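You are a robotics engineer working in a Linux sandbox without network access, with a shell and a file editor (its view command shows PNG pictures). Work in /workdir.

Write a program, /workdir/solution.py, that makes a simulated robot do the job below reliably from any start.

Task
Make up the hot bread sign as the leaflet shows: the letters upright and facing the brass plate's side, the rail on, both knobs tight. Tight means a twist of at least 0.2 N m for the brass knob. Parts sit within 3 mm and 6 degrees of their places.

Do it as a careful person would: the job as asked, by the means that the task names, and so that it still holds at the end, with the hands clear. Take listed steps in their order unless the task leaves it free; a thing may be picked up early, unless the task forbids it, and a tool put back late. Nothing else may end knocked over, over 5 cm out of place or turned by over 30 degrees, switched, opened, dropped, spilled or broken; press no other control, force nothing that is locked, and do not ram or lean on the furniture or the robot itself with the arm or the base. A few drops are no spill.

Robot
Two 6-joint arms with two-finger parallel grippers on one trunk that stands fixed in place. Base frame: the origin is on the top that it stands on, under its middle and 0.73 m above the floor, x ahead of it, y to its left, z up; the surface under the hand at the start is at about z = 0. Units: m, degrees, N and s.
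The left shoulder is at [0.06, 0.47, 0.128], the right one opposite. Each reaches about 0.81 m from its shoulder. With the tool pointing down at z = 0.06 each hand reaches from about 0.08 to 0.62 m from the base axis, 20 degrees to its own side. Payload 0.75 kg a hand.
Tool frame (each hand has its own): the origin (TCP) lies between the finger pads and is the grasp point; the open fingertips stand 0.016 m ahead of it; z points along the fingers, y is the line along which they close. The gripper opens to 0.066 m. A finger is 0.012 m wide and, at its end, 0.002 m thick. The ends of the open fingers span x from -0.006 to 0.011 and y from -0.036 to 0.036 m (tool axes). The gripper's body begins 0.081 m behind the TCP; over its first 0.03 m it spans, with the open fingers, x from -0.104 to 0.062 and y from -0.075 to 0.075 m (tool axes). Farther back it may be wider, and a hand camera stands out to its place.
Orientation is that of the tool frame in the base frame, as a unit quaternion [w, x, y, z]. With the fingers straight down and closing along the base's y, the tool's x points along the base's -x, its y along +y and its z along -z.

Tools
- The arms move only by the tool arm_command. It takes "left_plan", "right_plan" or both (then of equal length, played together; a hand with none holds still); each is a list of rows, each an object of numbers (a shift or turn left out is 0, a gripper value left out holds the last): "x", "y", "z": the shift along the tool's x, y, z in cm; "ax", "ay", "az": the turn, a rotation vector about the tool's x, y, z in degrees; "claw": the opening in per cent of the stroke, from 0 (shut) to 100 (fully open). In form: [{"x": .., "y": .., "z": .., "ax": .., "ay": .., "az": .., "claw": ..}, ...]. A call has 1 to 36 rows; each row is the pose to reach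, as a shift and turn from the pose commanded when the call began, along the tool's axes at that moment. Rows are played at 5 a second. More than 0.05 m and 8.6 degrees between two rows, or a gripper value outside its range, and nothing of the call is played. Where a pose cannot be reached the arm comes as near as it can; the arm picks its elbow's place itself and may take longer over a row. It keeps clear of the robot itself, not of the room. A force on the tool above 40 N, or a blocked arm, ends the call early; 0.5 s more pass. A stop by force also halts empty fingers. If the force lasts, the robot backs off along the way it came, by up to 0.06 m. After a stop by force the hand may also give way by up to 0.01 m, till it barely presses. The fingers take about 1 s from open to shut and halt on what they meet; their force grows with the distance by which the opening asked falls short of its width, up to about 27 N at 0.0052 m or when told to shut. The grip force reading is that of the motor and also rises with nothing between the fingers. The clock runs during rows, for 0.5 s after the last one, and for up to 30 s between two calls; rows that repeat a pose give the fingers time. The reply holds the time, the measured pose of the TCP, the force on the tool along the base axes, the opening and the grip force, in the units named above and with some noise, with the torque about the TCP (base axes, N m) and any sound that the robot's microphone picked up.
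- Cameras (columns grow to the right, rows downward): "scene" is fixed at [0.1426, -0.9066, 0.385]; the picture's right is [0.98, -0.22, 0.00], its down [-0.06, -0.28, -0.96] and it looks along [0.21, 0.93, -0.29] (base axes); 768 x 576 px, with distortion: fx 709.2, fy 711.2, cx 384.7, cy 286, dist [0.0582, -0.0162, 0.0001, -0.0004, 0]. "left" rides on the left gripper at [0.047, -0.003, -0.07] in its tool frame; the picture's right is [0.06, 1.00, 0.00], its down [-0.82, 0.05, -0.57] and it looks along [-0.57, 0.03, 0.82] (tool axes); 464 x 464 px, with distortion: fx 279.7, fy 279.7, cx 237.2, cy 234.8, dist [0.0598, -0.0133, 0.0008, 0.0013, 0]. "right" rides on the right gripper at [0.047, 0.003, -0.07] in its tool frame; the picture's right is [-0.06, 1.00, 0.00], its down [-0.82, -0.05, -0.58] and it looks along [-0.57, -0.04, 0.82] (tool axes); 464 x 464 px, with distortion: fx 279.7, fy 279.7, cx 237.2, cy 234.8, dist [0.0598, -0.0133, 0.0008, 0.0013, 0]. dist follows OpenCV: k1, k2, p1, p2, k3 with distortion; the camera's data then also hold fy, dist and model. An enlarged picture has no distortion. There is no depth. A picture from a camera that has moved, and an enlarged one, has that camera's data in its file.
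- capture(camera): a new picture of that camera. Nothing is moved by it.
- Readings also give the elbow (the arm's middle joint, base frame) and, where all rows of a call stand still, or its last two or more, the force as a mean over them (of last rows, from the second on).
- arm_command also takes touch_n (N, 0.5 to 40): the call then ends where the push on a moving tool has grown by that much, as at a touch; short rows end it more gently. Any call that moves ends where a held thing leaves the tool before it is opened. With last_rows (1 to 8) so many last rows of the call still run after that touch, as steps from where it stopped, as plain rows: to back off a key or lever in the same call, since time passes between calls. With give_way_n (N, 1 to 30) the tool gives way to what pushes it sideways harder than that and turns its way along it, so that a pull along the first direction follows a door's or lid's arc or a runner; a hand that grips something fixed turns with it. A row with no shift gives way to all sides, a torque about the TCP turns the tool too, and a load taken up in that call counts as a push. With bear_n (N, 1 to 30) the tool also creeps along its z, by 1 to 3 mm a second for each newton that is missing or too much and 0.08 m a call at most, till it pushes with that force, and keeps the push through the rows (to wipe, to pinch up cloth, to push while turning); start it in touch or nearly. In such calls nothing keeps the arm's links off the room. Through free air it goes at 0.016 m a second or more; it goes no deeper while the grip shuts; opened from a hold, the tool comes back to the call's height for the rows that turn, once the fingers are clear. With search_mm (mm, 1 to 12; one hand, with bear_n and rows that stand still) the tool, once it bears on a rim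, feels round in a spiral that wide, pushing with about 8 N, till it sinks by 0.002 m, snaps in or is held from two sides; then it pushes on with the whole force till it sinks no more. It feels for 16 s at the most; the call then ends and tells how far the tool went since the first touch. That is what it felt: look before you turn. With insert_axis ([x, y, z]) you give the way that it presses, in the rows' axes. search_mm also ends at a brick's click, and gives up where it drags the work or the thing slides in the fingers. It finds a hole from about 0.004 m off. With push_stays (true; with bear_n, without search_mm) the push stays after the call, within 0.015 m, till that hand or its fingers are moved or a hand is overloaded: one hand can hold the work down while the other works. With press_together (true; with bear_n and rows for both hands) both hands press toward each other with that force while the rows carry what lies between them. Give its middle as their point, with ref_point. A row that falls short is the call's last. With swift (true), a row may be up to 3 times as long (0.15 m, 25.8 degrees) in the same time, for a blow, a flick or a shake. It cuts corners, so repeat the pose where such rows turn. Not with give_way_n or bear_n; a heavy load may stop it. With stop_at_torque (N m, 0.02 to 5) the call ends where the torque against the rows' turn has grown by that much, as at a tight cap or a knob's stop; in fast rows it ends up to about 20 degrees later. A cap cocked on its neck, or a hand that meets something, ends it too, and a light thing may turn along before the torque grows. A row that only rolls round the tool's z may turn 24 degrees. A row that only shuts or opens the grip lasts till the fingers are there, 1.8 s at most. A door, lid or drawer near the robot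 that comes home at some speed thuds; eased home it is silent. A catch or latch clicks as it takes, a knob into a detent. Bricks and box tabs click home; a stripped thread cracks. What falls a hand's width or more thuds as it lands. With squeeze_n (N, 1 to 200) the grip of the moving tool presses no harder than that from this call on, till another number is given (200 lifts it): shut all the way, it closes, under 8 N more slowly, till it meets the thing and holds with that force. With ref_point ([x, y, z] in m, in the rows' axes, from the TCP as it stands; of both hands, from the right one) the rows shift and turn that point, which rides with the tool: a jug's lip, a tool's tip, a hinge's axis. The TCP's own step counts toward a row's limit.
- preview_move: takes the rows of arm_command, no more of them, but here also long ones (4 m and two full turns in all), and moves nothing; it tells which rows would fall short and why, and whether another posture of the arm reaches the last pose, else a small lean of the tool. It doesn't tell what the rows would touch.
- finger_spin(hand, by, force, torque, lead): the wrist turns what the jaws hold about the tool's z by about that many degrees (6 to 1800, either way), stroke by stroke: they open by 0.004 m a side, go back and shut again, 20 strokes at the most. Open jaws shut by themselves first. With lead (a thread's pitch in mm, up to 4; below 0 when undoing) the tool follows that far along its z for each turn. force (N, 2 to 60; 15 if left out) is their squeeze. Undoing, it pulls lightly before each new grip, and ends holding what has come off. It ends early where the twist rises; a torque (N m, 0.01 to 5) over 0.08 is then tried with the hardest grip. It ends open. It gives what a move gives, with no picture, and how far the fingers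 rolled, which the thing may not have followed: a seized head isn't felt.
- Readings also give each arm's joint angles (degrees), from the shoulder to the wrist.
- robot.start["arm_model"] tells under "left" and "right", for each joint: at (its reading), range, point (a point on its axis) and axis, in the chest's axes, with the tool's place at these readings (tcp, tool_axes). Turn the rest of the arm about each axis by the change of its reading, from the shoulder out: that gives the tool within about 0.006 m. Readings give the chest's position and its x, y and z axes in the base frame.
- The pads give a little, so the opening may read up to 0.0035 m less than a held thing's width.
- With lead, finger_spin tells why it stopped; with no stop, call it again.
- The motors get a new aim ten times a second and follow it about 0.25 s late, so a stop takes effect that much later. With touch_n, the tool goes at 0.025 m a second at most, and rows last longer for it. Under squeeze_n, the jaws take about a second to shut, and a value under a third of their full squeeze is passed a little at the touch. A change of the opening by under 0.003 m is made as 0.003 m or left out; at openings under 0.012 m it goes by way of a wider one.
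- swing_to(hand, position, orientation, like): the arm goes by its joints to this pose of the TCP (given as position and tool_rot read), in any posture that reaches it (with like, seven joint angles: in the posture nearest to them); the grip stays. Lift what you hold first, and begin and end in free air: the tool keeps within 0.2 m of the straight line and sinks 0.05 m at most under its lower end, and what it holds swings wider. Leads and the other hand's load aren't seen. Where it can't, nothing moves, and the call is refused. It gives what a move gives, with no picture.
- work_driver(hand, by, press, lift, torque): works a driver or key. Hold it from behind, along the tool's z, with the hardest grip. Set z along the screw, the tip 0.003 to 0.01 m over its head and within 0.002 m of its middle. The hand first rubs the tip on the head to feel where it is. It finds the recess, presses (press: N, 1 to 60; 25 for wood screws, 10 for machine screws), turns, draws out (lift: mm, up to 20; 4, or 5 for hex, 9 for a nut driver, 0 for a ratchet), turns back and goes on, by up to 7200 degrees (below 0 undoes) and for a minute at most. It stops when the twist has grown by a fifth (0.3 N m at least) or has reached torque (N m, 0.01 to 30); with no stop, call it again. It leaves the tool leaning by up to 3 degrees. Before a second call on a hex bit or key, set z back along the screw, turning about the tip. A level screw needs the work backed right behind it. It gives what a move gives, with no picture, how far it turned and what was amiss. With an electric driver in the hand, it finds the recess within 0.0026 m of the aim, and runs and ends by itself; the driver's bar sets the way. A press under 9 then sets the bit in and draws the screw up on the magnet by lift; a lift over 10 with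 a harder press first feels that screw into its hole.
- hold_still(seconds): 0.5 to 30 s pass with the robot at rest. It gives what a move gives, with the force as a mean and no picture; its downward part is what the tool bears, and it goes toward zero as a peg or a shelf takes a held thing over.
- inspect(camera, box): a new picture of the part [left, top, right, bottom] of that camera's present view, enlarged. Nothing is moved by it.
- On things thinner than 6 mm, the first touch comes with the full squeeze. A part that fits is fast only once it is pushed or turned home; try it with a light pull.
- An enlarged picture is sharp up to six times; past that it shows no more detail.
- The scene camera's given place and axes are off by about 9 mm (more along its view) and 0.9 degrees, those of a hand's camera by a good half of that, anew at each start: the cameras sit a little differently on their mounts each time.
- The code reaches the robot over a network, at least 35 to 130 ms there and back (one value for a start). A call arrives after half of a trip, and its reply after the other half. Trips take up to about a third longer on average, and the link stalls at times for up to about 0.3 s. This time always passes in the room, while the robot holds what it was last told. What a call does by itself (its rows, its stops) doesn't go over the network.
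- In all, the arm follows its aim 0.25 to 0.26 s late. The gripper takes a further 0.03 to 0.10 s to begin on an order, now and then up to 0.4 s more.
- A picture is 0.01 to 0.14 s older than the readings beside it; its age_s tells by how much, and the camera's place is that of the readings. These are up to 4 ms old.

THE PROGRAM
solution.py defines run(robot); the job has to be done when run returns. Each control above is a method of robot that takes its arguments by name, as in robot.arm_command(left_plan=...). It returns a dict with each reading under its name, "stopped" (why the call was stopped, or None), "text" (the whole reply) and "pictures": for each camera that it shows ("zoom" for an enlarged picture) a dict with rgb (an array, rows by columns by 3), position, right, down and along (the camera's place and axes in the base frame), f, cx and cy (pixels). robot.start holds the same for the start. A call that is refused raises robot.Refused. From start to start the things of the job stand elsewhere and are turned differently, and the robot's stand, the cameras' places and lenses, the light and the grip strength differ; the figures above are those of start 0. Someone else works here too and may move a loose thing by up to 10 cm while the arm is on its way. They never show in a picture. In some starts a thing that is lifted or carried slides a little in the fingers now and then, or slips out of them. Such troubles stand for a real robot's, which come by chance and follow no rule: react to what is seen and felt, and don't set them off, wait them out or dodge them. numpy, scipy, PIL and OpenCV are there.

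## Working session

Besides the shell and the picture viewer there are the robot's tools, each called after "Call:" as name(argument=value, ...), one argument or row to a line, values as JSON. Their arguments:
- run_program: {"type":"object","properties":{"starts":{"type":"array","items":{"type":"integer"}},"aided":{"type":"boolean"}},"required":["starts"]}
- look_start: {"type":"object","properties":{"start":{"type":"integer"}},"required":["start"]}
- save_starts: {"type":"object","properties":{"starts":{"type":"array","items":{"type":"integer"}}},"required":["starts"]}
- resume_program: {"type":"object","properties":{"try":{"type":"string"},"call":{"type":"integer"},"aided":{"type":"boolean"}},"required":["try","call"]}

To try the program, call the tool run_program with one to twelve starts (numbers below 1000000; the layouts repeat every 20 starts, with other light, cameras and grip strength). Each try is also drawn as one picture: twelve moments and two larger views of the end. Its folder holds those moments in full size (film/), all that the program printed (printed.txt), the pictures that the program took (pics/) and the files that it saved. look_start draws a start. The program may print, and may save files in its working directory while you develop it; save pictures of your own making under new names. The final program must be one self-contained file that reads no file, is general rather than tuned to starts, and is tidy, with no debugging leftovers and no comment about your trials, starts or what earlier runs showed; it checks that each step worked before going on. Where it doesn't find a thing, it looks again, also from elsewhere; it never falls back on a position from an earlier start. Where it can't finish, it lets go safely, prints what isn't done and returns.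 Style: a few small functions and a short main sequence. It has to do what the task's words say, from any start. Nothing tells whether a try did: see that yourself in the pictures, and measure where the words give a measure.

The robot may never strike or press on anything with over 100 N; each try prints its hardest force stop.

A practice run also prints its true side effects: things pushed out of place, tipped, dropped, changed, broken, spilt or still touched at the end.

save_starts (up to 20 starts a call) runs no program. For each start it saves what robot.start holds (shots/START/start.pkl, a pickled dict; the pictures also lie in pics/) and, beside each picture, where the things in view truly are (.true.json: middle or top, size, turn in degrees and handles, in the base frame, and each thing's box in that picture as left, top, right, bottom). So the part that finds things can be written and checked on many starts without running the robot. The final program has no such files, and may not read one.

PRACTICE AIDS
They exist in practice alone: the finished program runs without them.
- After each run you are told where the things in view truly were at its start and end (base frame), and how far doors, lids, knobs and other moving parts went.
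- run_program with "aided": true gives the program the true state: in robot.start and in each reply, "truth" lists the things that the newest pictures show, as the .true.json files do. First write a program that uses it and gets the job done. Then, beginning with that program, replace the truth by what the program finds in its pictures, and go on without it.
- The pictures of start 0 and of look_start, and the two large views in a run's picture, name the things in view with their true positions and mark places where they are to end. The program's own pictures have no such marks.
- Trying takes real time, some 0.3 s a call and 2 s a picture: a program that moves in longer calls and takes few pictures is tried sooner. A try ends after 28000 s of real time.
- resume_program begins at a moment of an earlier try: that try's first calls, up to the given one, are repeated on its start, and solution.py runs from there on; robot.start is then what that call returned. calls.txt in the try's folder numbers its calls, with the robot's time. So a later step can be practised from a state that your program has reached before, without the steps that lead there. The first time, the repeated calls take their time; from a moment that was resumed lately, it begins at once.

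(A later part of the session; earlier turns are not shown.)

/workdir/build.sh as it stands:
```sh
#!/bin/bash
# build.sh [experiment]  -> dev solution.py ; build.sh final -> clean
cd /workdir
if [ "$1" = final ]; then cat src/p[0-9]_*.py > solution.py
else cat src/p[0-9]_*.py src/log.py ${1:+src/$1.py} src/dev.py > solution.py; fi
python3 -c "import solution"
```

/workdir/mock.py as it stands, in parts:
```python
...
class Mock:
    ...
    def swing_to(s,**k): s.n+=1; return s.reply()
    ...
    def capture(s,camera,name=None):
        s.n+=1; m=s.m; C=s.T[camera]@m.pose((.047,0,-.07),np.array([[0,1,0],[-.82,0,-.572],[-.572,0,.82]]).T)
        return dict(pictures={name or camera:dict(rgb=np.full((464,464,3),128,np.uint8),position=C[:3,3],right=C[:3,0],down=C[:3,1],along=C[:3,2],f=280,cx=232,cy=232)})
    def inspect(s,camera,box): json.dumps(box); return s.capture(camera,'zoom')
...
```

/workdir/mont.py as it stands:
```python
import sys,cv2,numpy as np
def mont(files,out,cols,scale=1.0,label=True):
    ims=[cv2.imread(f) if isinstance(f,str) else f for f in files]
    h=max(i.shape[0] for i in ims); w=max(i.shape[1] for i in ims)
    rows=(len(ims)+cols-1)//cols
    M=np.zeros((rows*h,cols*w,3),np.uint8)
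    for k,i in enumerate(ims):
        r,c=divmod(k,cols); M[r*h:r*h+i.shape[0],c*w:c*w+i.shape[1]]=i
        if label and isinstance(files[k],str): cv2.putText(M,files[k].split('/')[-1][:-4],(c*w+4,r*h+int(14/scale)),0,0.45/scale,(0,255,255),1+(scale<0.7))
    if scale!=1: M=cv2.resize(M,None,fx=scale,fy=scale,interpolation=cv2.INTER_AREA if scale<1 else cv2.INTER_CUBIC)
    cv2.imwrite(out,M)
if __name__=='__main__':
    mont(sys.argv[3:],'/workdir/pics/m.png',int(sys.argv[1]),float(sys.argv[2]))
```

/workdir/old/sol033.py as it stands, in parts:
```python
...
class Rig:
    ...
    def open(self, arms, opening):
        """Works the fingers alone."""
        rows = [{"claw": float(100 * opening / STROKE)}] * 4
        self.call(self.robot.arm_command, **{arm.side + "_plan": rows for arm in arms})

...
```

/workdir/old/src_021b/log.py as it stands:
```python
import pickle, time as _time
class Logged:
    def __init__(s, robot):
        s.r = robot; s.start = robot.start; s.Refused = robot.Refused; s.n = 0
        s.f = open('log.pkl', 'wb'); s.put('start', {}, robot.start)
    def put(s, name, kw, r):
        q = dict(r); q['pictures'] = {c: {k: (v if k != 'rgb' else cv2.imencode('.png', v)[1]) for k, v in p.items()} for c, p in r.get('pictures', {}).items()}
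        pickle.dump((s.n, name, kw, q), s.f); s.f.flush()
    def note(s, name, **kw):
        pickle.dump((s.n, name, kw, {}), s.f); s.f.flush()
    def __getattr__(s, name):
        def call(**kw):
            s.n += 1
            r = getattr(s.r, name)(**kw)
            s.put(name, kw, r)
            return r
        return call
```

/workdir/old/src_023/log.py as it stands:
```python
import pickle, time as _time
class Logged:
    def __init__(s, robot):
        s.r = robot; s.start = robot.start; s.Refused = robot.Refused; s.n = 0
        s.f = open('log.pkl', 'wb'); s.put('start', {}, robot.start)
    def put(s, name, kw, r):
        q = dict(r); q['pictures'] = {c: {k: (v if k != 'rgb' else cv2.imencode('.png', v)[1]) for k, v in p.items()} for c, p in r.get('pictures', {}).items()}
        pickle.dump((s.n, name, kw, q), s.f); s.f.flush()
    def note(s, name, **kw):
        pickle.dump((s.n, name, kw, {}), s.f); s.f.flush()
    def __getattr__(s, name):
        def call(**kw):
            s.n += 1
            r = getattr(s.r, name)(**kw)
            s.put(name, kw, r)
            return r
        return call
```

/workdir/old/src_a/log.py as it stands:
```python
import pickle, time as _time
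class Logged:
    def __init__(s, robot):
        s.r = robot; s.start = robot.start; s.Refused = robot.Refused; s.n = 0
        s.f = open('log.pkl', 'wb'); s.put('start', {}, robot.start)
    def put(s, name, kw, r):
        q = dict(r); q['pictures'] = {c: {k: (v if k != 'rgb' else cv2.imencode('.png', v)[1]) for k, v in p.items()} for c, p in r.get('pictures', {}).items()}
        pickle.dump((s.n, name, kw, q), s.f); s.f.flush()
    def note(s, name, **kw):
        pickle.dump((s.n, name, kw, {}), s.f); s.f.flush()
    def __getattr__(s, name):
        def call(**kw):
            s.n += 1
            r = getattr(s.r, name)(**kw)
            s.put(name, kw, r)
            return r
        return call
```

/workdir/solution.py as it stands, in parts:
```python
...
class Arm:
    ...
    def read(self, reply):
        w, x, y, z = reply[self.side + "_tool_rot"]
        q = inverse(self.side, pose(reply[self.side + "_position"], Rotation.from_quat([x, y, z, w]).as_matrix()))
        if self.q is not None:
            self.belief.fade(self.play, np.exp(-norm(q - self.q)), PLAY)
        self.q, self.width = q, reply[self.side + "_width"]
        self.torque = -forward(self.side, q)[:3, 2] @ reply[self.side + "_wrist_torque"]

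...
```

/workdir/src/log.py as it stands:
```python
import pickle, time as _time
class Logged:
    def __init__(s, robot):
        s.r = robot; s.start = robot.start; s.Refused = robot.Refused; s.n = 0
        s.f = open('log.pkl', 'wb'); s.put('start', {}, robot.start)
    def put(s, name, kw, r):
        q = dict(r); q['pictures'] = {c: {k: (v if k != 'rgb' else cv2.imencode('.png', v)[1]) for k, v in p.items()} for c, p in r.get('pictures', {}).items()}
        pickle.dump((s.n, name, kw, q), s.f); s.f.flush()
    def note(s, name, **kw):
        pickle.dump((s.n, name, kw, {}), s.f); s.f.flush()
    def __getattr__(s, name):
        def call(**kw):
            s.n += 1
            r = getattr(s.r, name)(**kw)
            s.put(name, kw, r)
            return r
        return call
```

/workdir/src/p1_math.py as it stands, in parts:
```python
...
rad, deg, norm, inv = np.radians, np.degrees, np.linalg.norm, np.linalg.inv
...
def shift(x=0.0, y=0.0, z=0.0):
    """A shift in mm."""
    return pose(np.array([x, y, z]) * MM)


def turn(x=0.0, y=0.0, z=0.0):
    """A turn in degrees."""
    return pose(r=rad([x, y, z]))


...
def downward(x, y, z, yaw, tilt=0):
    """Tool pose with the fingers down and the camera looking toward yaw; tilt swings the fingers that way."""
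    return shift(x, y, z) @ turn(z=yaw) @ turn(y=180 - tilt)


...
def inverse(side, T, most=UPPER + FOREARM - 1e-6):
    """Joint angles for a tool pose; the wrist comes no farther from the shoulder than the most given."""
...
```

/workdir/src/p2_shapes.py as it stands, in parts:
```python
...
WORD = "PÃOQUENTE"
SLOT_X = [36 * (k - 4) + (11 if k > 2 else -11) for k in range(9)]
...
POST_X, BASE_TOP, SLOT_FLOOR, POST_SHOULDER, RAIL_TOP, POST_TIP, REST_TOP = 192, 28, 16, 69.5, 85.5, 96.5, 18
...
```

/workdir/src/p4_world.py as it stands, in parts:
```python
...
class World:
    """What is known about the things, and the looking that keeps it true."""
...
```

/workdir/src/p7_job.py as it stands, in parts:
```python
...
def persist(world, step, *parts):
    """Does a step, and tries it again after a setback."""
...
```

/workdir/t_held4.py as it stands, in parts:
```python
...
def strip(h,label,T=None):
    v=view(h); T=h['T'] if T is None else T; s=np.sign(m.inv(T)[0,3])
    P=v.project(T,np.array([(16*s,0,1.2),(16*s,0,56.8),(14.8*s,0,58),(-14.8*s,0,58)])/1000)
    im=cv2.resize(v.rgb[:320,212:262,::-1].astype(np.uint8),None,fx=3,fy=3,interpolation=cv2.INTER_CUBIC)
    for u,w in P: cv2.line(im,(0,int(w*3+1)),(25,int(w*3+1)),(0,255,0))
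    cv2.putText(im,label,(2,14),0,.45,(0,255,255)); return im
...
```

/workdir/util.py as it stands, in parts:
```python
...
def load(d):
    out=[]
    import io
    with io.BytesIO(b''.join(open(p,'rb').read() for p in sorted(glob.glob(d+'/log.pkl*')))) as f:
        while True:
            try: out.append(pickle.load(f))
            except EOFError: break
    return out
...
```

View /workdir/pics/m.png

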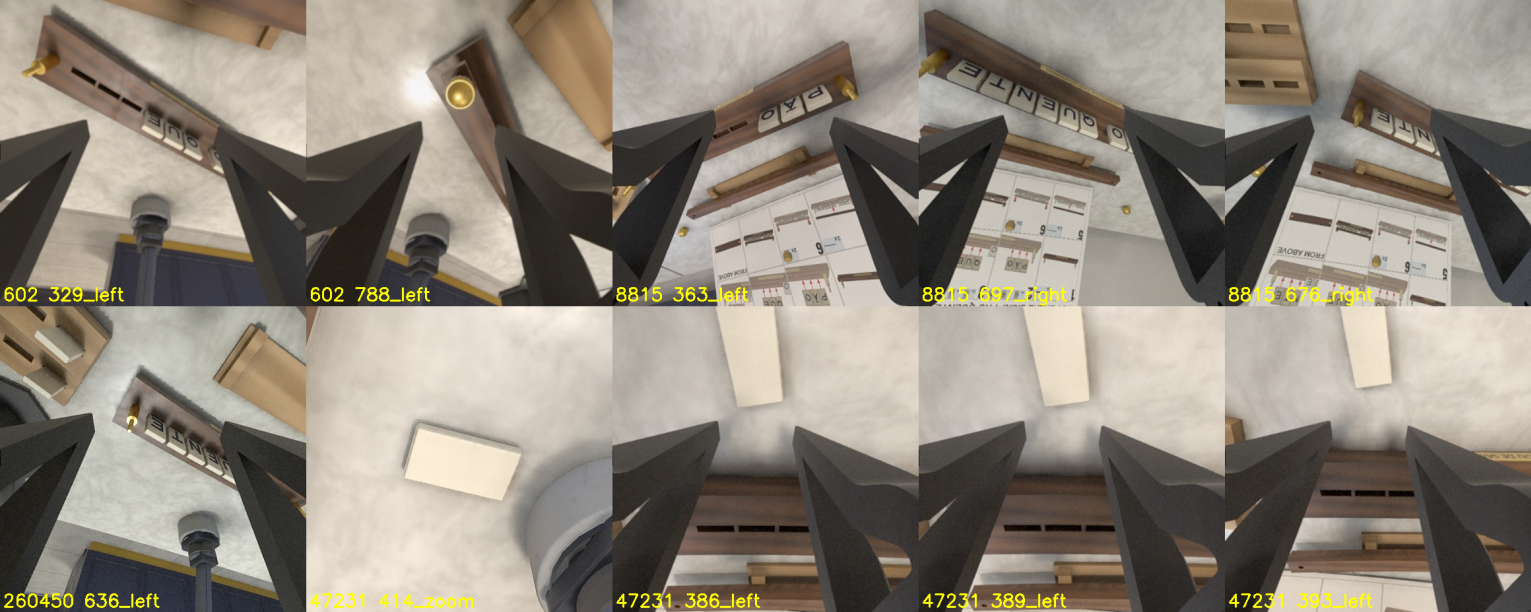

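```bash
cd /workdir && python3 - <<'E'
import glob,json,cv2,numpy as np
from mont import mont
num=lambda f:int(f.split('/')[-1].split('_')[0]); out=[]
def add(s,f):
    im=cv2.resize(cv2.imread(f)[90:290,140:340],(400,400),interpolation=cv2.INTER_CUBIC); cv2.putText(im,s+' '+f.split('/')[-1][:-4],(4,390),0,.9,(0,255,255),2); out.append(im)
for r,s,a,b in (('053','47231',360,384),('052','515',298,317)):
    F=[f for f in sorted(glob.glob(f'runs/{r}_start{s}/pics/*t.png'),key=num) if a<num(f)<b]
    print(s,[(num(f),np.round(json.load(open(f[:-4]+'.json'))['position'],4).tolist()) for f in F])
    for f in F[-5:]: add(s,f)
mont(out,'pics/m.png',5,.7)
E
grep -n "ROUTE tile Q" -A26 runs/050_start411/dev.txt | grep -v "sees tile.*\(30\|29\)\.[0-9]\? \(6\|26\|5\|25\)\." | head -22 | cut -c1-190
```

```text
47231 [(362, [0.1828, 0.4807, 0.261]), (364, [0.1844, 0.4814, 0.1667]), (371, [0.1834, 0.4818, 0.1895]), (377, [0.0916, -0.0022, 0.1861]), (379, [0.1009, 0.0005, 0.1547]), (383, [0.0978, 0.001, 0.1378])]
515 [(299, [0.1446, 0.4003, 0.1687]), (305, [0.1459, 0.3992, 0.1951]), (310, [0.1303, -0.0061, 0.1911]), (312, [0.1385, -0.007, 0.1587]), (316, [0.1382, -0.0065, 0.1436])]
187:303 ROUTE tile Q from [229.4 495.2 6. ] [0. 0. -78.8] stops 1 to [150. 0. 0.] [0. 0. -60.] {'left': '[0. 3. 58.] [-180. 0. -90.]'} 0.7
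194-306 l sees letter rack 0.67/24 0.66/24 d[-0. -0. -0.] [0. 0. -0.] -> [258.7 500.9 -0. ] [0. 0. -78.8]
201-308 l sees letter rack 1.00/26 d[-0. -0. -0.] [0. 0. -0.] -> [258.7 500.9 -0. ] [0. 0. -78.8]
202-309 settle 1 [array([0.48, 0.26, -0.12])]
203-313 l sees tile 1.00/58 d[0.2 -0.1 0.6] [-0.2 -0.2 0.1] -> [3.8 -0.2 57. ] [179.8 0.2 -90.1]
204-317 settle 0 [array([0.46, 0.16, 0.91])]
205-318 l sees base 0.99/152 d[0.2 -0.2 -0.5] [-0.1 -0.1 0.2] -> [231. 120.2 0.1] [-0. -0. -87.3]
206-318 l sees tile 0.95/59 d[0.1 0.1 -0.2] [0.1 -0. -0.1] -> [3.6 -0.3 57.1] [179.9 0.2 -90. ]
207-319 settle 1 [array([0.67, 1.87, 0.04])]
208-320 l sees base 0.95/135 d[-0.2 0.2 0.3] [-0.1 0. -0. ] -> [231.1 120.2 0.1] [-0. -0. -87.3]
209-320 l sees tile 0.95/59 d[0. 0.1 -0.3] [-0.1 -0. -0. ] -> [3.6 -0.3 57.4] [179.8 0.2 -90. ]
210-321 settle 1 [array([-0.31, -0.95, -0.67])]
211-322 PUSH [(array([0.49, 0.39, 2.42]), [-0.3, -4.3, 11.8])]
212-322 let go at [116.5 -86.2 0.3] [-0.1 -0.1 27.1] [(0.031, [-0.3, -4.3, 11.8])]
213-324 l sees tile 0.95/84 d[1. 0.5 -0.4] [0.4 -0.6 -0.6] -> [150.8 -0.6 -0.1] [0.4 -0.6 -60.6]
--
215:326 ROUTE tile Q from [150.7 -0.5 -0.1] [0.3 -0.4 -60.6] stops 0 to [229.8 145.2 16.1] [-0. -0. -87.3] {'left': '[-1.3 0. 50.5] [180. 0. 180.]'} 0.0
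216-330 l sees tile 0.99/98 d[0.1 0.1 -0.5] [0.3 -0. 0.6] -> [150.8 -0.5 -0.2] [0.6 -0.4 -60.2]
217-332 l sees tile 0.98/98 d[-0.1 0.4 0.9] [0.1 0. -0. ] -> [150.8 -0.5 -0.1] [0.6 -0.4 -60.2]
218-333 settle 1 [array([0.27, 0.62, 0.05])]
219-337 l sees tile 0.90/73 d[0. 0.3 0.2] [-0.5 0.2 -0.3] -> [-0.9 0.3 50.2] [179.5 -0.2 -179.7]
220-342 l sees base 0.89/247 d[0.1 -0.2 0. ] [-0.1 -0. -0.1] -> [231. 120.3 0.1] [-0. -0. -87.3]
```

View /workdir/pics/m.png

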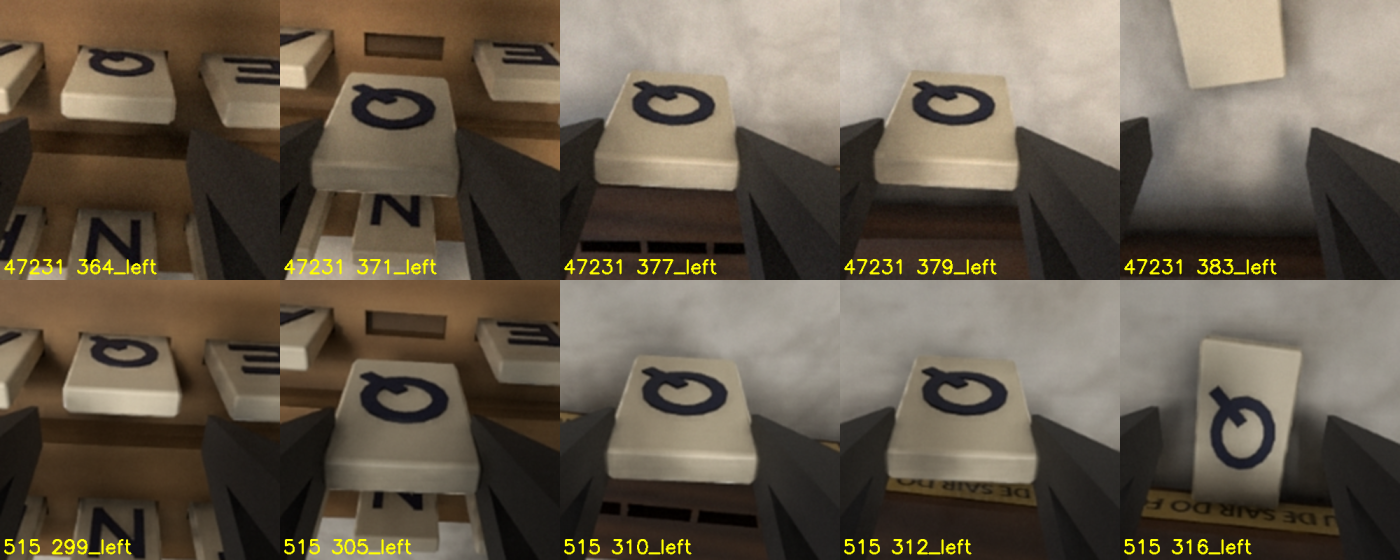

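```bash
cd /workdir && sed -n 377,384p runs/053_start47231/calls.txt | tr '\n' '|'; echo; sed -n 310,317p runs/052_start515/calls.txt | tr '\n' '|'; cat src/p1_math.py > solution.py; cat >> solution.py <<'E'
def run(robot):
    s = robot.start; print(s['left_position'], s['left_force'], s['left_width'])
    x, y, _ = s['left_position']
    T = shift(x * 1000, y * 1000 - 270, 150) @ turn(z=90) @ downward(0, 0, 0, 0, 48) @ shift(-47, 0, 70)
    a = deg(inverse('right', T)).tolist(); q = Rotation.from_matrix(T[:3, :3]).as_quat().tolist()
    robot.swing_to(hand='right', position=T[:3, 3].tolist(), orientation=[q[3], *q[:3]], like=[a[0], a[1], 0, a[2] + 90, a[3], a[4], a[5]])
    robot.inspect(camera='right', box=[172, 80, 302, 210]); robot.capture(camera='left')
    open('needs_file').read()
E
```

```text
377 540.1 s arm_command|378 540.9 s swing_to|379 540.9 s capture|380 541.0 s inspect|381 566.1 s arm_command|382 566.9 s swing_to|383 567.0 s capture|384 567.0 s inspect|
310 439.6 s swing_to|311 439.6 s capture|312 439.7 s inspect|313 461.3 s arm_command|314 462.1 s swing_to|315 462.2 s capture|316 462.2 s inspect|317 463.1 s arm_command|
```

Call:
resume_program(
  try="053_start47231",
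  call=381,
)

```text
start 47231: the program crashed; ended at 569 s after 3 calls; force stops 0; side effects: none; picture: runs/054_start47231/film.png
truly, at the start (base frame, m): sign base middle [0.227, 0.121, 0.048], turned -87.0 degrees; letter e tile middle [0.215, 0.541, 0.035], turned -79.0 degrees; letter q tile middle [0.224, 0.496, 0.035], turned -79.0 degrees; letter n tile middle [0.283, 0.507, 0.055], turned -79.0 degrees; letter u tile middle [0.194, -0.157, 0.035], turned -100.0 degrees; letter p tile middle [0.186, -0.202, 0.035], turned -100.0 degrees; letter o tile middle [0.253, -0.167, 0.055], turned -100.0 degrees; letter e tile middle [0.245, -0.212, 0.055], turned -100.0 degrees; accented letter a tile middle [0.237, -0.258, 0.055], turned -100.0 degrees; sign rail middle [0.351, 0.103, 0.026], turned 94.0 degrees; brass knob middle [0.001, 0.143, 0.013], turned -117.0 degrees; brass knob middle [0.357, -0.248, 0.013], turned 91.0 degrees; rail rest middle [0.358, 0.122, 0.009], turned -86.0 degrees; letter block middle [0.216, -0.207, 0.018], turned -100.0 degrees; letter r tile middle [0.178, -0.248, 0.035], turned -100.0 degrees; leaflet middle [0.54, 0.02, 0.133], turned -96.0 degrees
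truly, at the end (base frame, m): sign base middle [0.227, 0.121, 0.048], turned -87.0 degrees; letter e tile middle [0.215, 0.541, 0.035], turned -79.0 degrees; letter q tile middle [0.102, -0.003, 0.005], turned -79.0 degrees; letter t tile middle [0.274, 0.552, 0.055], turned -79.0 degrees; letter n tile middle [0.283, 0.507, 0.055], turned -79.0 degrees; letter u tile middle [0.194, -0.157, 0.035], turned -100.0 degrees; letter p tile middle [0.219, 0.276, 0.045], turned -87.0 degrees; letter o tile middle [0.223, 0.204, 0.045], turned -87.0 degrees; letter e tile middle [0.246, -0.212, 0.055], turned -100.0 degrees; accented letter a tile middle [0.221, 0.24, 0.045], turned -87.0 degrees; sign rail middle [0.351, 0.103, 0.026], turned 94.0 degrees; brass knob middle [0.001, 0.143, 0.013], turned -117.0 degrees; brass knob middle [0.357, -0.248, 0.013], turned 91.0 degrees; letter block middle [0.217, -0.207, 0.018], turned -100.0 degrees; letter r tile middle [0.179, -0.248, 0.035], turned -100.0 degrees; rail rest middle [0.358, 0.122, 0.009], turned -86.0 degrees
[0.2045, 0.121, 0.2137] [7.5, -14.8, 5.3] 0.0659
Traceback (most recent call last):
  File "solution.py", line 211, in run
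    open('needs_file').read()
    ~~~~^^^^^^^^^^^^^^
FileNotFoundError: [Errno 2] No such file or directory: 'needs_file'
```

Call:
resume_program(
  try="052_start515",
  call=314,
)

```text
start 515: the program crashed; ended at 465 s after 3 calls; force stops 0; side effects: none; picture: runs/055_start515/film.png
truly, at the start (base frame, m): sign base middle [0.256, -0.005, 0.048], turned -94.0 degrees; letter e tile middle [0.202, 0.439, 0.035], turned -105.0 degrees; letter q tile middle [0.19, 0.395, 0.035], turned -105.0 degrees; letter t tile middle [0.26, 0.423, 0.055], turned -105.0 degrees; letter n tile middle [0.247, 0.379, 0.055], turned -105.0 degrees; letter u tile middle [0.194, -0.322, 0.035], turned -68.0 degrees; letter p tile middle [0.211, -0.364, 0.035], turned -68.0 degrees; letter o tile middle [0.25, -0.3, 0.055], turned -68.0 degrees; letter e tile middle [0.267, -0.342, 0.055], turned -68.0 degrees; accented letter a tile middle [0.284, -0.385, 0.055], turned -68.0 degrees; sign rail middle [0.405, -0.036, 0.026], turned -90.0 degrees; brass knob middle [0.547, 0.297, 0.013], turned -4.0 degrees; brass knob middle [0.47, -0.346, 0.013], turned -41.0 degrees; letter block middle [0.24, -0.353, 0.018], turned -68.0 degrees; letter r tile middle [0.228, -0.407, 0.035], turned -68.0 degrees; letter block middle [0.219, 0.387, 0.018], turned -105.0 degrees
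truly, at the end (base frame, m): sign base middle [0.256, -0.005, 0.048], turned -94.0 degrees; letter e tile middle [0.202, 0.439, 0.035], turned -105.0 degrees; letter q tile middle [0.185, -0.006, 0.005], turned -94.0 degrees; letter t tile middle [0.26, 0.423, 0.055], turned -105.0 degrees; letter n tile middle [0.247, 0.379, 0.055], turned -105.0 degrees; letter u tile middle [0.195, -0.321, 0.035], turned -69.0 degrees; letter p tile middle [0.268, 0.15, 0.045], turned -95.0 degrees; letter o tile middle [0.262, 0.079, 0.045], turned -94.0 degrees; letter e tile middle [0.267, -0.342, 0.055], turned -69.0 degrees; accented letter a tile middle [0.265, 0.114, 0.045], turned -94.0 degrees; sign rail middle [0.405, -0.036, 0.026], turned -90.0 degrees; brass knob middle [0.547, 0.297, 0.013], turned -4.0 degrees; brass knob middle [0.47, -0.346, 0.013], turned -41.0 degrees; letter a tile middle [0.177, 0.35, 0.035], turned -105.0 degrees; letter f tile middle [0.235, 0.335, 0.055], turned -105.0 degrees; letter block middle [0.24, -0.353, 0.018], turned -69.0 degrees
[0.0753, 0.1104, 0.2156] [0.8, -0.2, -3.5] 0.0658
Traceback (most recent call last):
  File "solution.py", line 211, in run
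    open('needs_file').read()
    ~~~~^^^^^^^^^^^^^^
FileNotFoundError: [Errno 2] No such file or directory: 'needs_file'
```

```bash
cd /workdir && sed -n 343,350p runs/053_start47231/calls.txt | tr '\n' '|'; echo; sed -n 283,290p runs/052_start515/calls.txt | tr '\n' '|'
```

```text
343 481.8 s arm_command|344 481.8 s capture|345 483.9 s arm_command|346 486.7 s arm_command|347 486.8 s capture|348 488.8 s arm_command|349 491.0 s arm_command|350 492.2 s arm_command|
283 392.8 s capture|284 394.8 s arm_command|285 396.1 s arm_command|286 397.5 s arm_command|287 398.5 s arm_command|288 400.6 s arm_command|289 401.4 s swing_to|290 401.5 s capture|
```

Call:
resume_program(
  try="053_start47231",
  call=347,
)

```text
start 47231: the program crashed; ended at 489 s after 3 calls; force stops 0; side effects: none; picture: runs/056_start47231/film.png
truly, at the start (base frame, m): sign base middle [0.227, 0.121, 0.048], turned -87.0 degrees; letter e tile middle [0.215, 0.541, 0.035], turned -79.0 degrees; letter q tile middle [0.224, 0.496, 0.035], turned -79.0 degrees; letter n tile middle [0.283, 0.507, 0.055], turned -79.0 degrees; letter u tile middle [0.194, -0.157, 0.035], turned -100.0 degrees; letter p tile middle [0.186, -0.202, 0.035], turned -100.0 degrees; letter o tile middle [0.253, -0.167, 0.055], turned -100.0 degrees; letter e tile middle [0.245, -0.212, 0.055], turned -100.0 degrees; accented letter a tile middle [0.237, -0.258, 0.055], turned -100.0 degrees; sign rail middle [0.351, 0.103, 0.026], turned 94.0 degrees; brass knob middle [0.001, 0.143, 0.013], turned -117.0 degrees; brass knob middle [0.357, -0.248, 0.013], turned 91.0 degrees; rail rest middle [0.358, 0.122, 0.009], turned -86.0 degrees; letter block middle [0.216, -0.207, 0.018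], turned -100.0 degrees; letter r tile middle [0.178, -0.248, 0.035], turned -100.0 degrees; leaflet middle [0.54, 0.02, 0.133], turned -96.0 degrees
truly, at the end (base frame, m): sign base middle [0.227, 0.121, 0.048], turned -87.0 degrees; letter e tile middle [0.215, 0.541, 0.035], turned -79.0 degrees; letter q tile middle [0.102, -0.003, 0.005], turned -79.0 degrees; letter n tile middle [0.283, 0.507, 0.055], turned -79.0 degrees; letter u tile middle [0.194, -0.157, 0.035], turned -100.0 degrees; letter p tile middle [0.219, 0.276, 0.045], turned -87.0 degrees; letter o tile middle [0.223, 0.204, 0.045], turned -87.0 degrees; letter e tile middle [0.246, -0.212, 0.055], turned -100.0 degrees; accented letter a tile middle [0.221, 0.24, 0.045], turned -87.0 degrees; sign rail middle [0.351, 0.103, 0.026], turned 94.0 degrees; brass knob middle [0.001, 0.143, 0.013], turned -117.0 degrees; brass knob middle [0.357, -0.248, 0.013], turned 91.0 degrees; letter r tile middle [0.179, -0.248, 0.035], turned -100.0 degrees; letter block middle [0.217, -0.207, 0.018], turned -100.0 degrees; rail rest middle [0.358, 0.122, 0.009], turned -86.0 degrees; leaflet middle [0.54, 0.02, 0.133], turned -96.0 degrees
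[0.1401, 0.0048, 0.0659] [-0.2, 4.6, -3.5] 0.0381
Traceback (most recent call last):
  File "solution.py", line 211, in run
    open('needs_file').read()
    ~~~~^^^^^^^^^^^^^^
FileNotFoundError: [Errno 2] No such file or directory: 'needs_file'
```

Call:
resume_program(
  try="052_start515",
  call=287,
)

```text
start 515: the program crashed; ended at 401 s after 3 calls; force stops 0; side effects: none; picture: runs/057_start515/film.png
truly, at the start (base frame, m): sign base middle [0.256, -0.005, 0.048], turned -94.0 degrees; letter e tile middle [0.202, 0.439, 0.035], turned -105.0 degrees; letter q tile middle [0.19, 0.395, 0.035], turned -105.0 degrees; letter t tile middle [0.26, 0.423, 0.055], turned -105.0 degrees; letter n tile middle [0.247, 0.379, 0.055], turned -105.0 degrees; letter u tile middle [0.194, -0.322, 0.035], turned -68.0 degrees; letter p tile middle [0.211, -0.364, 0.035], turned -68.0 degrees; letter o tile middle [0.25, -0.3, 0.055], turned -68.0 degrees; letter e tile middle [0.267, -0.342, 0.055], turned -68.0 degrees; accented letter a tile middle [0.284, -0.385, 0.055], turned -68.0 degrees; sign rail middle [0.405, -0.036, 0.026], turned -90.0 degrees; brass knob middle [0.547, 0.297, 0.013], turned -4.0 degrees; brass knob middle [0.47, -0.346, 0.013], turned -41.0 degrees; letter block middle [0.24, -0.353, 0.018], turned -68.0 degrees; letter r tile middle [0.228, -0.407, 0.035], turned -68.0 degrees; letter block middle [0.219, 0.387, 0.018], turned -105.0 degrees
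truly, at the end (base frame, m): sign base middle [0.256, -0.005, 0.048], turned -94.0 degrees; letter e tile middle [0.202, 0.439, 0.035], turned -105.0 degrees; letter q tile middle [0.185, -0.006, 0.005], turned -94.0 degrees; letter t tile middle [0.26, 0.423, 0.055], turned -105.0 degrees; letter n tile middle [0.247, 0.379, 0.055], turned -105.0 degrees; letter u tile middle [0.195, -0.321, 0.035], turned -69.0 degrees; letter p tile middle [0.268, 0.15, 0.045], turned -95.0 degrees; letter o tile middle [0.262, 0.079, 0.045], turned -94.0 degrees; letter e tile middle [0.267, -0.342, 0.055], turned -69.0 degrees; accented letter a tile middle [0.265, 0.114, 0.045], turned -94.0 degrees; sign rail middle [0.405, -0.036, 0.026], turned -90.0 degrees; brass knob middle [0.547, 0.297, 0.013], turned -4.0 degrees; brass knob middle [0.47, -0.346, 0.013], turned -41.0 degrees; letter block middle [0.24, -0.353, 0.018], turned -69.0 degrees; letter r tile middle [0.228, -0.407, 0.035], turned -69.0 degrees; rail rest middle [0.405, -0.036, 0.009], turned -90.0 degrees
[0.1821, 0.0009, 0.1988] [-6.4, 20.3, -8.8] 0.0478
Traceback (most recent call last):
  File "solution.py", line 211, in run
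    open('needs_file').read()
    ~~~~^^^^^^^^^^^^^^
FileNotFoundError: [Errno 2] No such file or directory: 'needs_file'
```

```bash
cd /workdir && cat > callno.py <<'E'
import sys,glob
d,k=sys.argv[1],int(sys.argv[2]); num=lambda f:int(f.split('/')[-1].split('_')[0])
P=sorted({num(f) for f in glob.glob(d+'/pics/*.png')}-{0}); L=open(d+'/calls.txt').read().strip().split('\n')
C=[i for i,l in enumerate(L) if l.endswith(('capture','inspect'))]; i=C[P.index(k)]
print(len(P),len(C),' | '.join(L[i-5:i+1]))
E
python3 callno.py runs/053_start47231 383; python3 callno.py runs/052_start515 316
```

```text
248 248 336 473.4 s arm_command | 337 473.5 s capture | 338 474.5 s arm_command | 339 476.1 s arm_command | 340 477.4 s arm_command | 341 477.5 s capture
220 220 276 386.9 s arm_command | 277 387.0 s capture | 278 388.1 s arm_command | 279 389.4 s arm_command | 280 390.8 s arm_command | 281 390.8 s capture
```

Call:
resume_program(
  try="053_start47231",
  call=339,
)

```text
start 47231: the program crashed; ended at 478 s after 3 calls; force stops 0; side effects: hs q is still touched; picture: runs/058_start47231/film.png
truly, at the start (base frame, m): sign base middle [0.227, 0.121, 0.048], turned -87.0 degrees; letter e tile middle [0.215, 0.541, 0.035], turned -79.0 degrees; letter q tile middle [0.224, 0.496, 0.035], turned -79.0 degrees; letter n tile middle [0.283, 0.507, 0.055], turned -79.0 degrees; letter u tile middle [0.194, -0.157, 0.035], turned -100.0 degrees; letter p tile middle [0.186, -0.202, 0.035], turned -100.0 degrees; letter o tile middle [0.253, -0.167, 0.055], turned -100.0 degrees; letter e tile middle [0.245, -0.212, 0.055], turned -100.0 degrees; accented letter a tile middle [0.237, -0.258, 0.055], turned -100.0 degrees; sign rail middle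 [0.351, 0.103, 0.026], turned 94.0 degrees; brass knob middle [0.001, 0.143, 0.013], turned -117.0 degrees; brass knob middle [0.357, -0.248, 0.013], turned 91.0 degrees; rail rest middle [0.358, 0.122, 0.009], turned -86.0 degrees; letter block middle [0.216, -0.207, 0.018], turned -100.0 degrees; letter r tile middle [0.178, -0.248, 0.035], turned -100.0 degrees; leaflet middle [0.54, 0.02, 0.133], turned -96.0 degrees
truly, at the end (base frame, m): sign base middle [0.227, 0.121, 0.048], turned -87.0 degrees; letter e tile middle [0.215, 0.541, 0.035], turned -79.0 degrees; letter q tile middle [0.132, 0.002, 0.034], turned -90.0 degrees; letter n tile middle [0.283, 0.507, 0.055], turned -79.0 degrees; letter u tile middle [0.194, -0.157, 0.035], turned -100.0 degrees; letter p tile middle [0.219, 0.276, 0.045], turned -87.0 degrees; letter o tile middle [0.223, 0.204, 0.045], turned -87.0 degrees; letter e tile middle [0.246, -0.212, 0.055], turned -100.0 degrees; accented letter a tile middle [0.221, 0.24, 0.045], turned -87.0 degrees; sign rail middle [0.351, 0.103, 0.026], turned 94.0 degrees; brass knob middle [0.001, 0.143, 0.013], turned -117.0 degrees; brass knob middle [0.357, -0.248, 0.013], turned 91.0 degrees; letter r tile middle [0.179, -0.248, 0.035], turned -100.0 degrees; letter block middle [0.217, -0.207, 0.018], turned -100.0 degrees; rail rest middle [0.358, 0.122, 0.009], turned -86.0 degrees; leaflet middle [0.54, 0.02, 0.133], turned -96.0 degrees
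[0.1393, 0.005, 0.0657] [-1.8, 3.3, 4.7] 0.031
Traceback (most recent call last):
  File "solution.py", line 211, in run
    open('needs_file').read()
    ~~~~^^^^^^^^^^^^^^
FileNotFoundError: [Errno 2] No such file or directory: 'needs_file'
```

Call:
resume_program(
  try="052_start515",
  call=279,
)

```text
start 515: the program crashed; ended at 392 s after 3 calls; force stops 0; side effects: hs q is still touched; picture: runs/059_start515/film.png
truly, at the start (base frame, m): sign base middle [0.256, -0.005, 0.048], turned -94.0 degrees; letter e tile middle [0.202, 0.439, 0.035], turned -105.0 degrees; letter q tile middle [0.19, 0.395, 0.035], turned -105.0 degrees; letter t tile middle [0.26, 0.423, 0.055], turned -105.0 degrees; letter n tile middle [0.247, 0.379, 0.055], turned -105.0 degrees; letter u tile middle [0.194, -0.322, 0.035], turned -68.0 degrees; letter p tile middle [0.211, -0.364, 0.035], turned -68.0 degrees; letter o tile middle [0.25, -0.3, 0.055], turned -68.0 degrees; letter e tile middle [0.267, -0.342, 0.055], turned -68.0 degrees; accented letter a tile middle [0.284, -0.385, 0.055], turned -68.0 degrees; sign rail middle [0.405, -0.036, 0.026], turned -90.0 degrees; brass knob middle [0.547, 0.297, 0.013], turned -4.0 degrees; brass knob middle [0.47, -0.346, 0.013], turned -41.0 degrees; letter block middle [0.24, -0.353, 0.018], turned -68.0 degrees; letter r tile middle [0.228, -0.407, 0.035], turned -68.0 degrees; letter block middle [0.219, 0.387, 0.018], turned -105.0 degrees
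truly, at the end (base frame, m): sign base middle [0.256, -0.005, 0.048], turned -94.0 degrees; letter e tile middle [0.202, 0.439, 0.035], turned -105.0 degrees; letter q tile middle [0.17, -0.006, 0.032], turned -90.0 degrees; letter u tile middle [0.195, -0.321, 0.035], turned -69.0 degrees; letter p tile middle [0.268, 0.15, 0.045], turned -95.0 degrees; letter o tile middle [0.262, 0.079, 0.045], turned -94.0 degrees; letter e tile middle [0.267, -0.342, 0.055], turned -69.0 degrees; accented letter a tile middle [0.265, 0.114, 0.045], turned -94.0 degrees; sign rail middle [0.405, -0.036, 0.026], turned -90.0 degrees; brass knob middle [0.547, 0.297, 0.013], turned -4.0 degrees; brass knob middle [0.47, -0.346, 0.013], turned -41.0 degrees; letter block middle [0.24, -0.353, 0.018], turned -69.0 degrees; rail rest middle [0.405, -0.036, 0.009], turned -90.0 degrees; letter r tile middle [0.228, -0.407, 0.035], turned -69.0 degrees; letter a tile middle [0.177, 0.35, 0.035], turned -105.0 degrees; letter block middle [0.219, 0.387, 0.018], turned -105.0 degrees
[0.1747, -0.0015, 0.0687] [1.8, -4.1, 5.8] 0.0308
Traceback (most recent call last):
  File "solution.py", line 211, in run
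    open('needs_file').read()
    ~~~~^^^^^^^^^^^^^^
FileNotFoundError: [Errno 2] No such file or directory: 'needs_file'
```

```bash
cd /workdir && cp solution.py old/probe.py && cp old/final052.py solution.py && python3 - <<'E'
import glob,cv2
from mont import mont
out=[]
for d in ('058_start47231','059_start515'):
    z=sorted(glob.glob(f'runs/{d}/pics/*zoom.png'))[-1]; l=sorted(glob.glob(f'runs/{d}/pics/*left.png'))[-1]; print(z,l)
    out+=[cv2.resize(cv2.imread(z),(400,400)),cv2.resize(cv2.imread(l)[90:290,140:340],(400,400),interpolation=cv2.INTER_CUBIC)]
mont(out,'pics/m.png',4,1)
E
```

```text
runs/058_start47231/pics/384_zoom.png runs/058_start47231/pics/385_left.png
runs/059_start515/pics/317_zoom.png runs/059_start515/pics/318_left.png
```

View /workdir/pics/m.png

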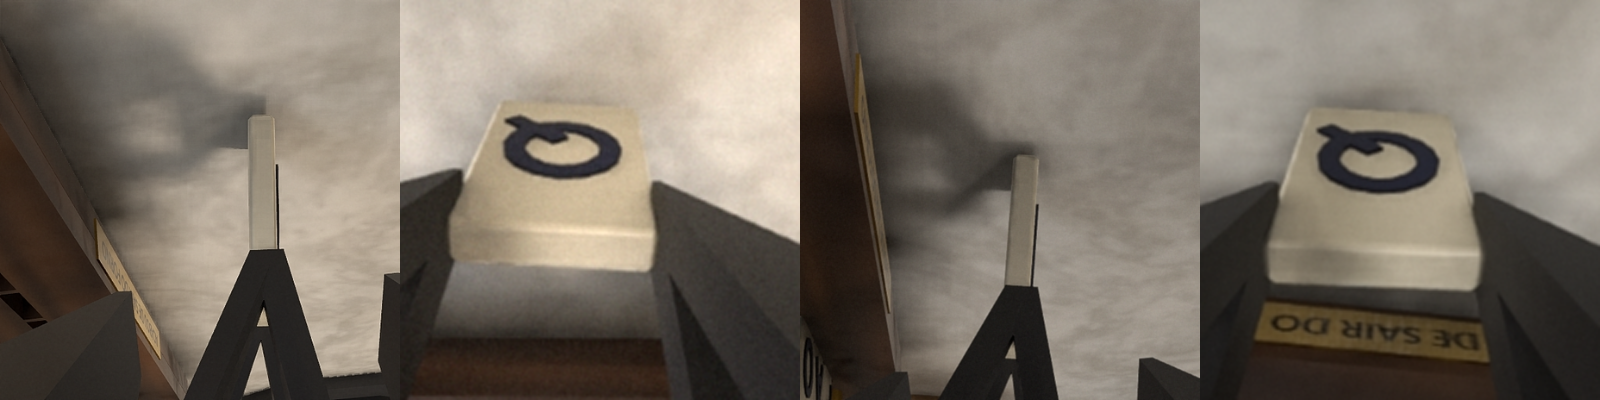

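```bash
cd /workdir && cat > src/e22.py <<'E'
def run(robot):
    world = World(robot)
    persist(world, survey)
    for letter, x in list(zip(WORD, SLOT_X))[3:4]:
        tile = next(t for t in world.tiles if t.letter == letter); tile.seats = [shift(x, 0, SLOT_FLOOR)]
        persist(world, install, tile)
    open('needs_file').read()
E
./build.sh e22; cat > t_down.py <<'E'
import glob,re,os,sys,numpy as np
R=[]
for d in sorted(glob.glob('runs/'+sys.argv[1])):
    if not os.path.exists(d+'/dev.txt'): continue
    L=open(d+'/dev.txt').read().split('\n')
    for i,l in enumerate(L[:-2]):
        if 'PUSH' in l and 'let go at' in L[i+1] and 'settle' in L[i-1]:
            g=[[float(x) for x in re.split('[ ,]+',t.strip())] for t in re.findall(r'\[([-\d., e+]+)\]',l)]
            z=float(re.findall(r'\[([^\]]*)\]',L[i+1])[0].split()[2])
            if z<10: R.append((g[0][2],g[1][2],z,d,l.split()[0]))
A=np.array([r[:3] for r in R]); print(len(A))
for a,b in ((-9,0),(0,.5),(.5,1),(1,1.5),(1.5,2),(2,2.5),(2.5,3),(3,9)):
    k=(A[:,0]>=a)&(A[:,0]<b)
    if k.any(): print('miss',a,b,k.sum(),'fz',np.percentile(A[k,1],(0,10,50,90,100)).round(1))
E
python3 t_down.py '0[45]*'
```

```text
218
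miss -9 0 4 fz [4.3 4.8 6.2 7.3 7.7]
miss 0.5 1 14 fz [ 2.4  4.1  8.  13.  13.6]
miss 1 1.5 45 fz [ 2.   7.1  9.6 14.3 15.1]
miss 1.5 2 81 fz [ 6.2  8.  11.5 14.2 14.8]
miss 2 2.5 57 fz [ 6.8  9.  12.  14.6 16.4]
miss 2.5 3 14 fz [ 7.3  8.4 13.2 15.6 16. ]
miss 3 9 3 fz [ 4.8  6.3 12.3 16.  16.9]
```

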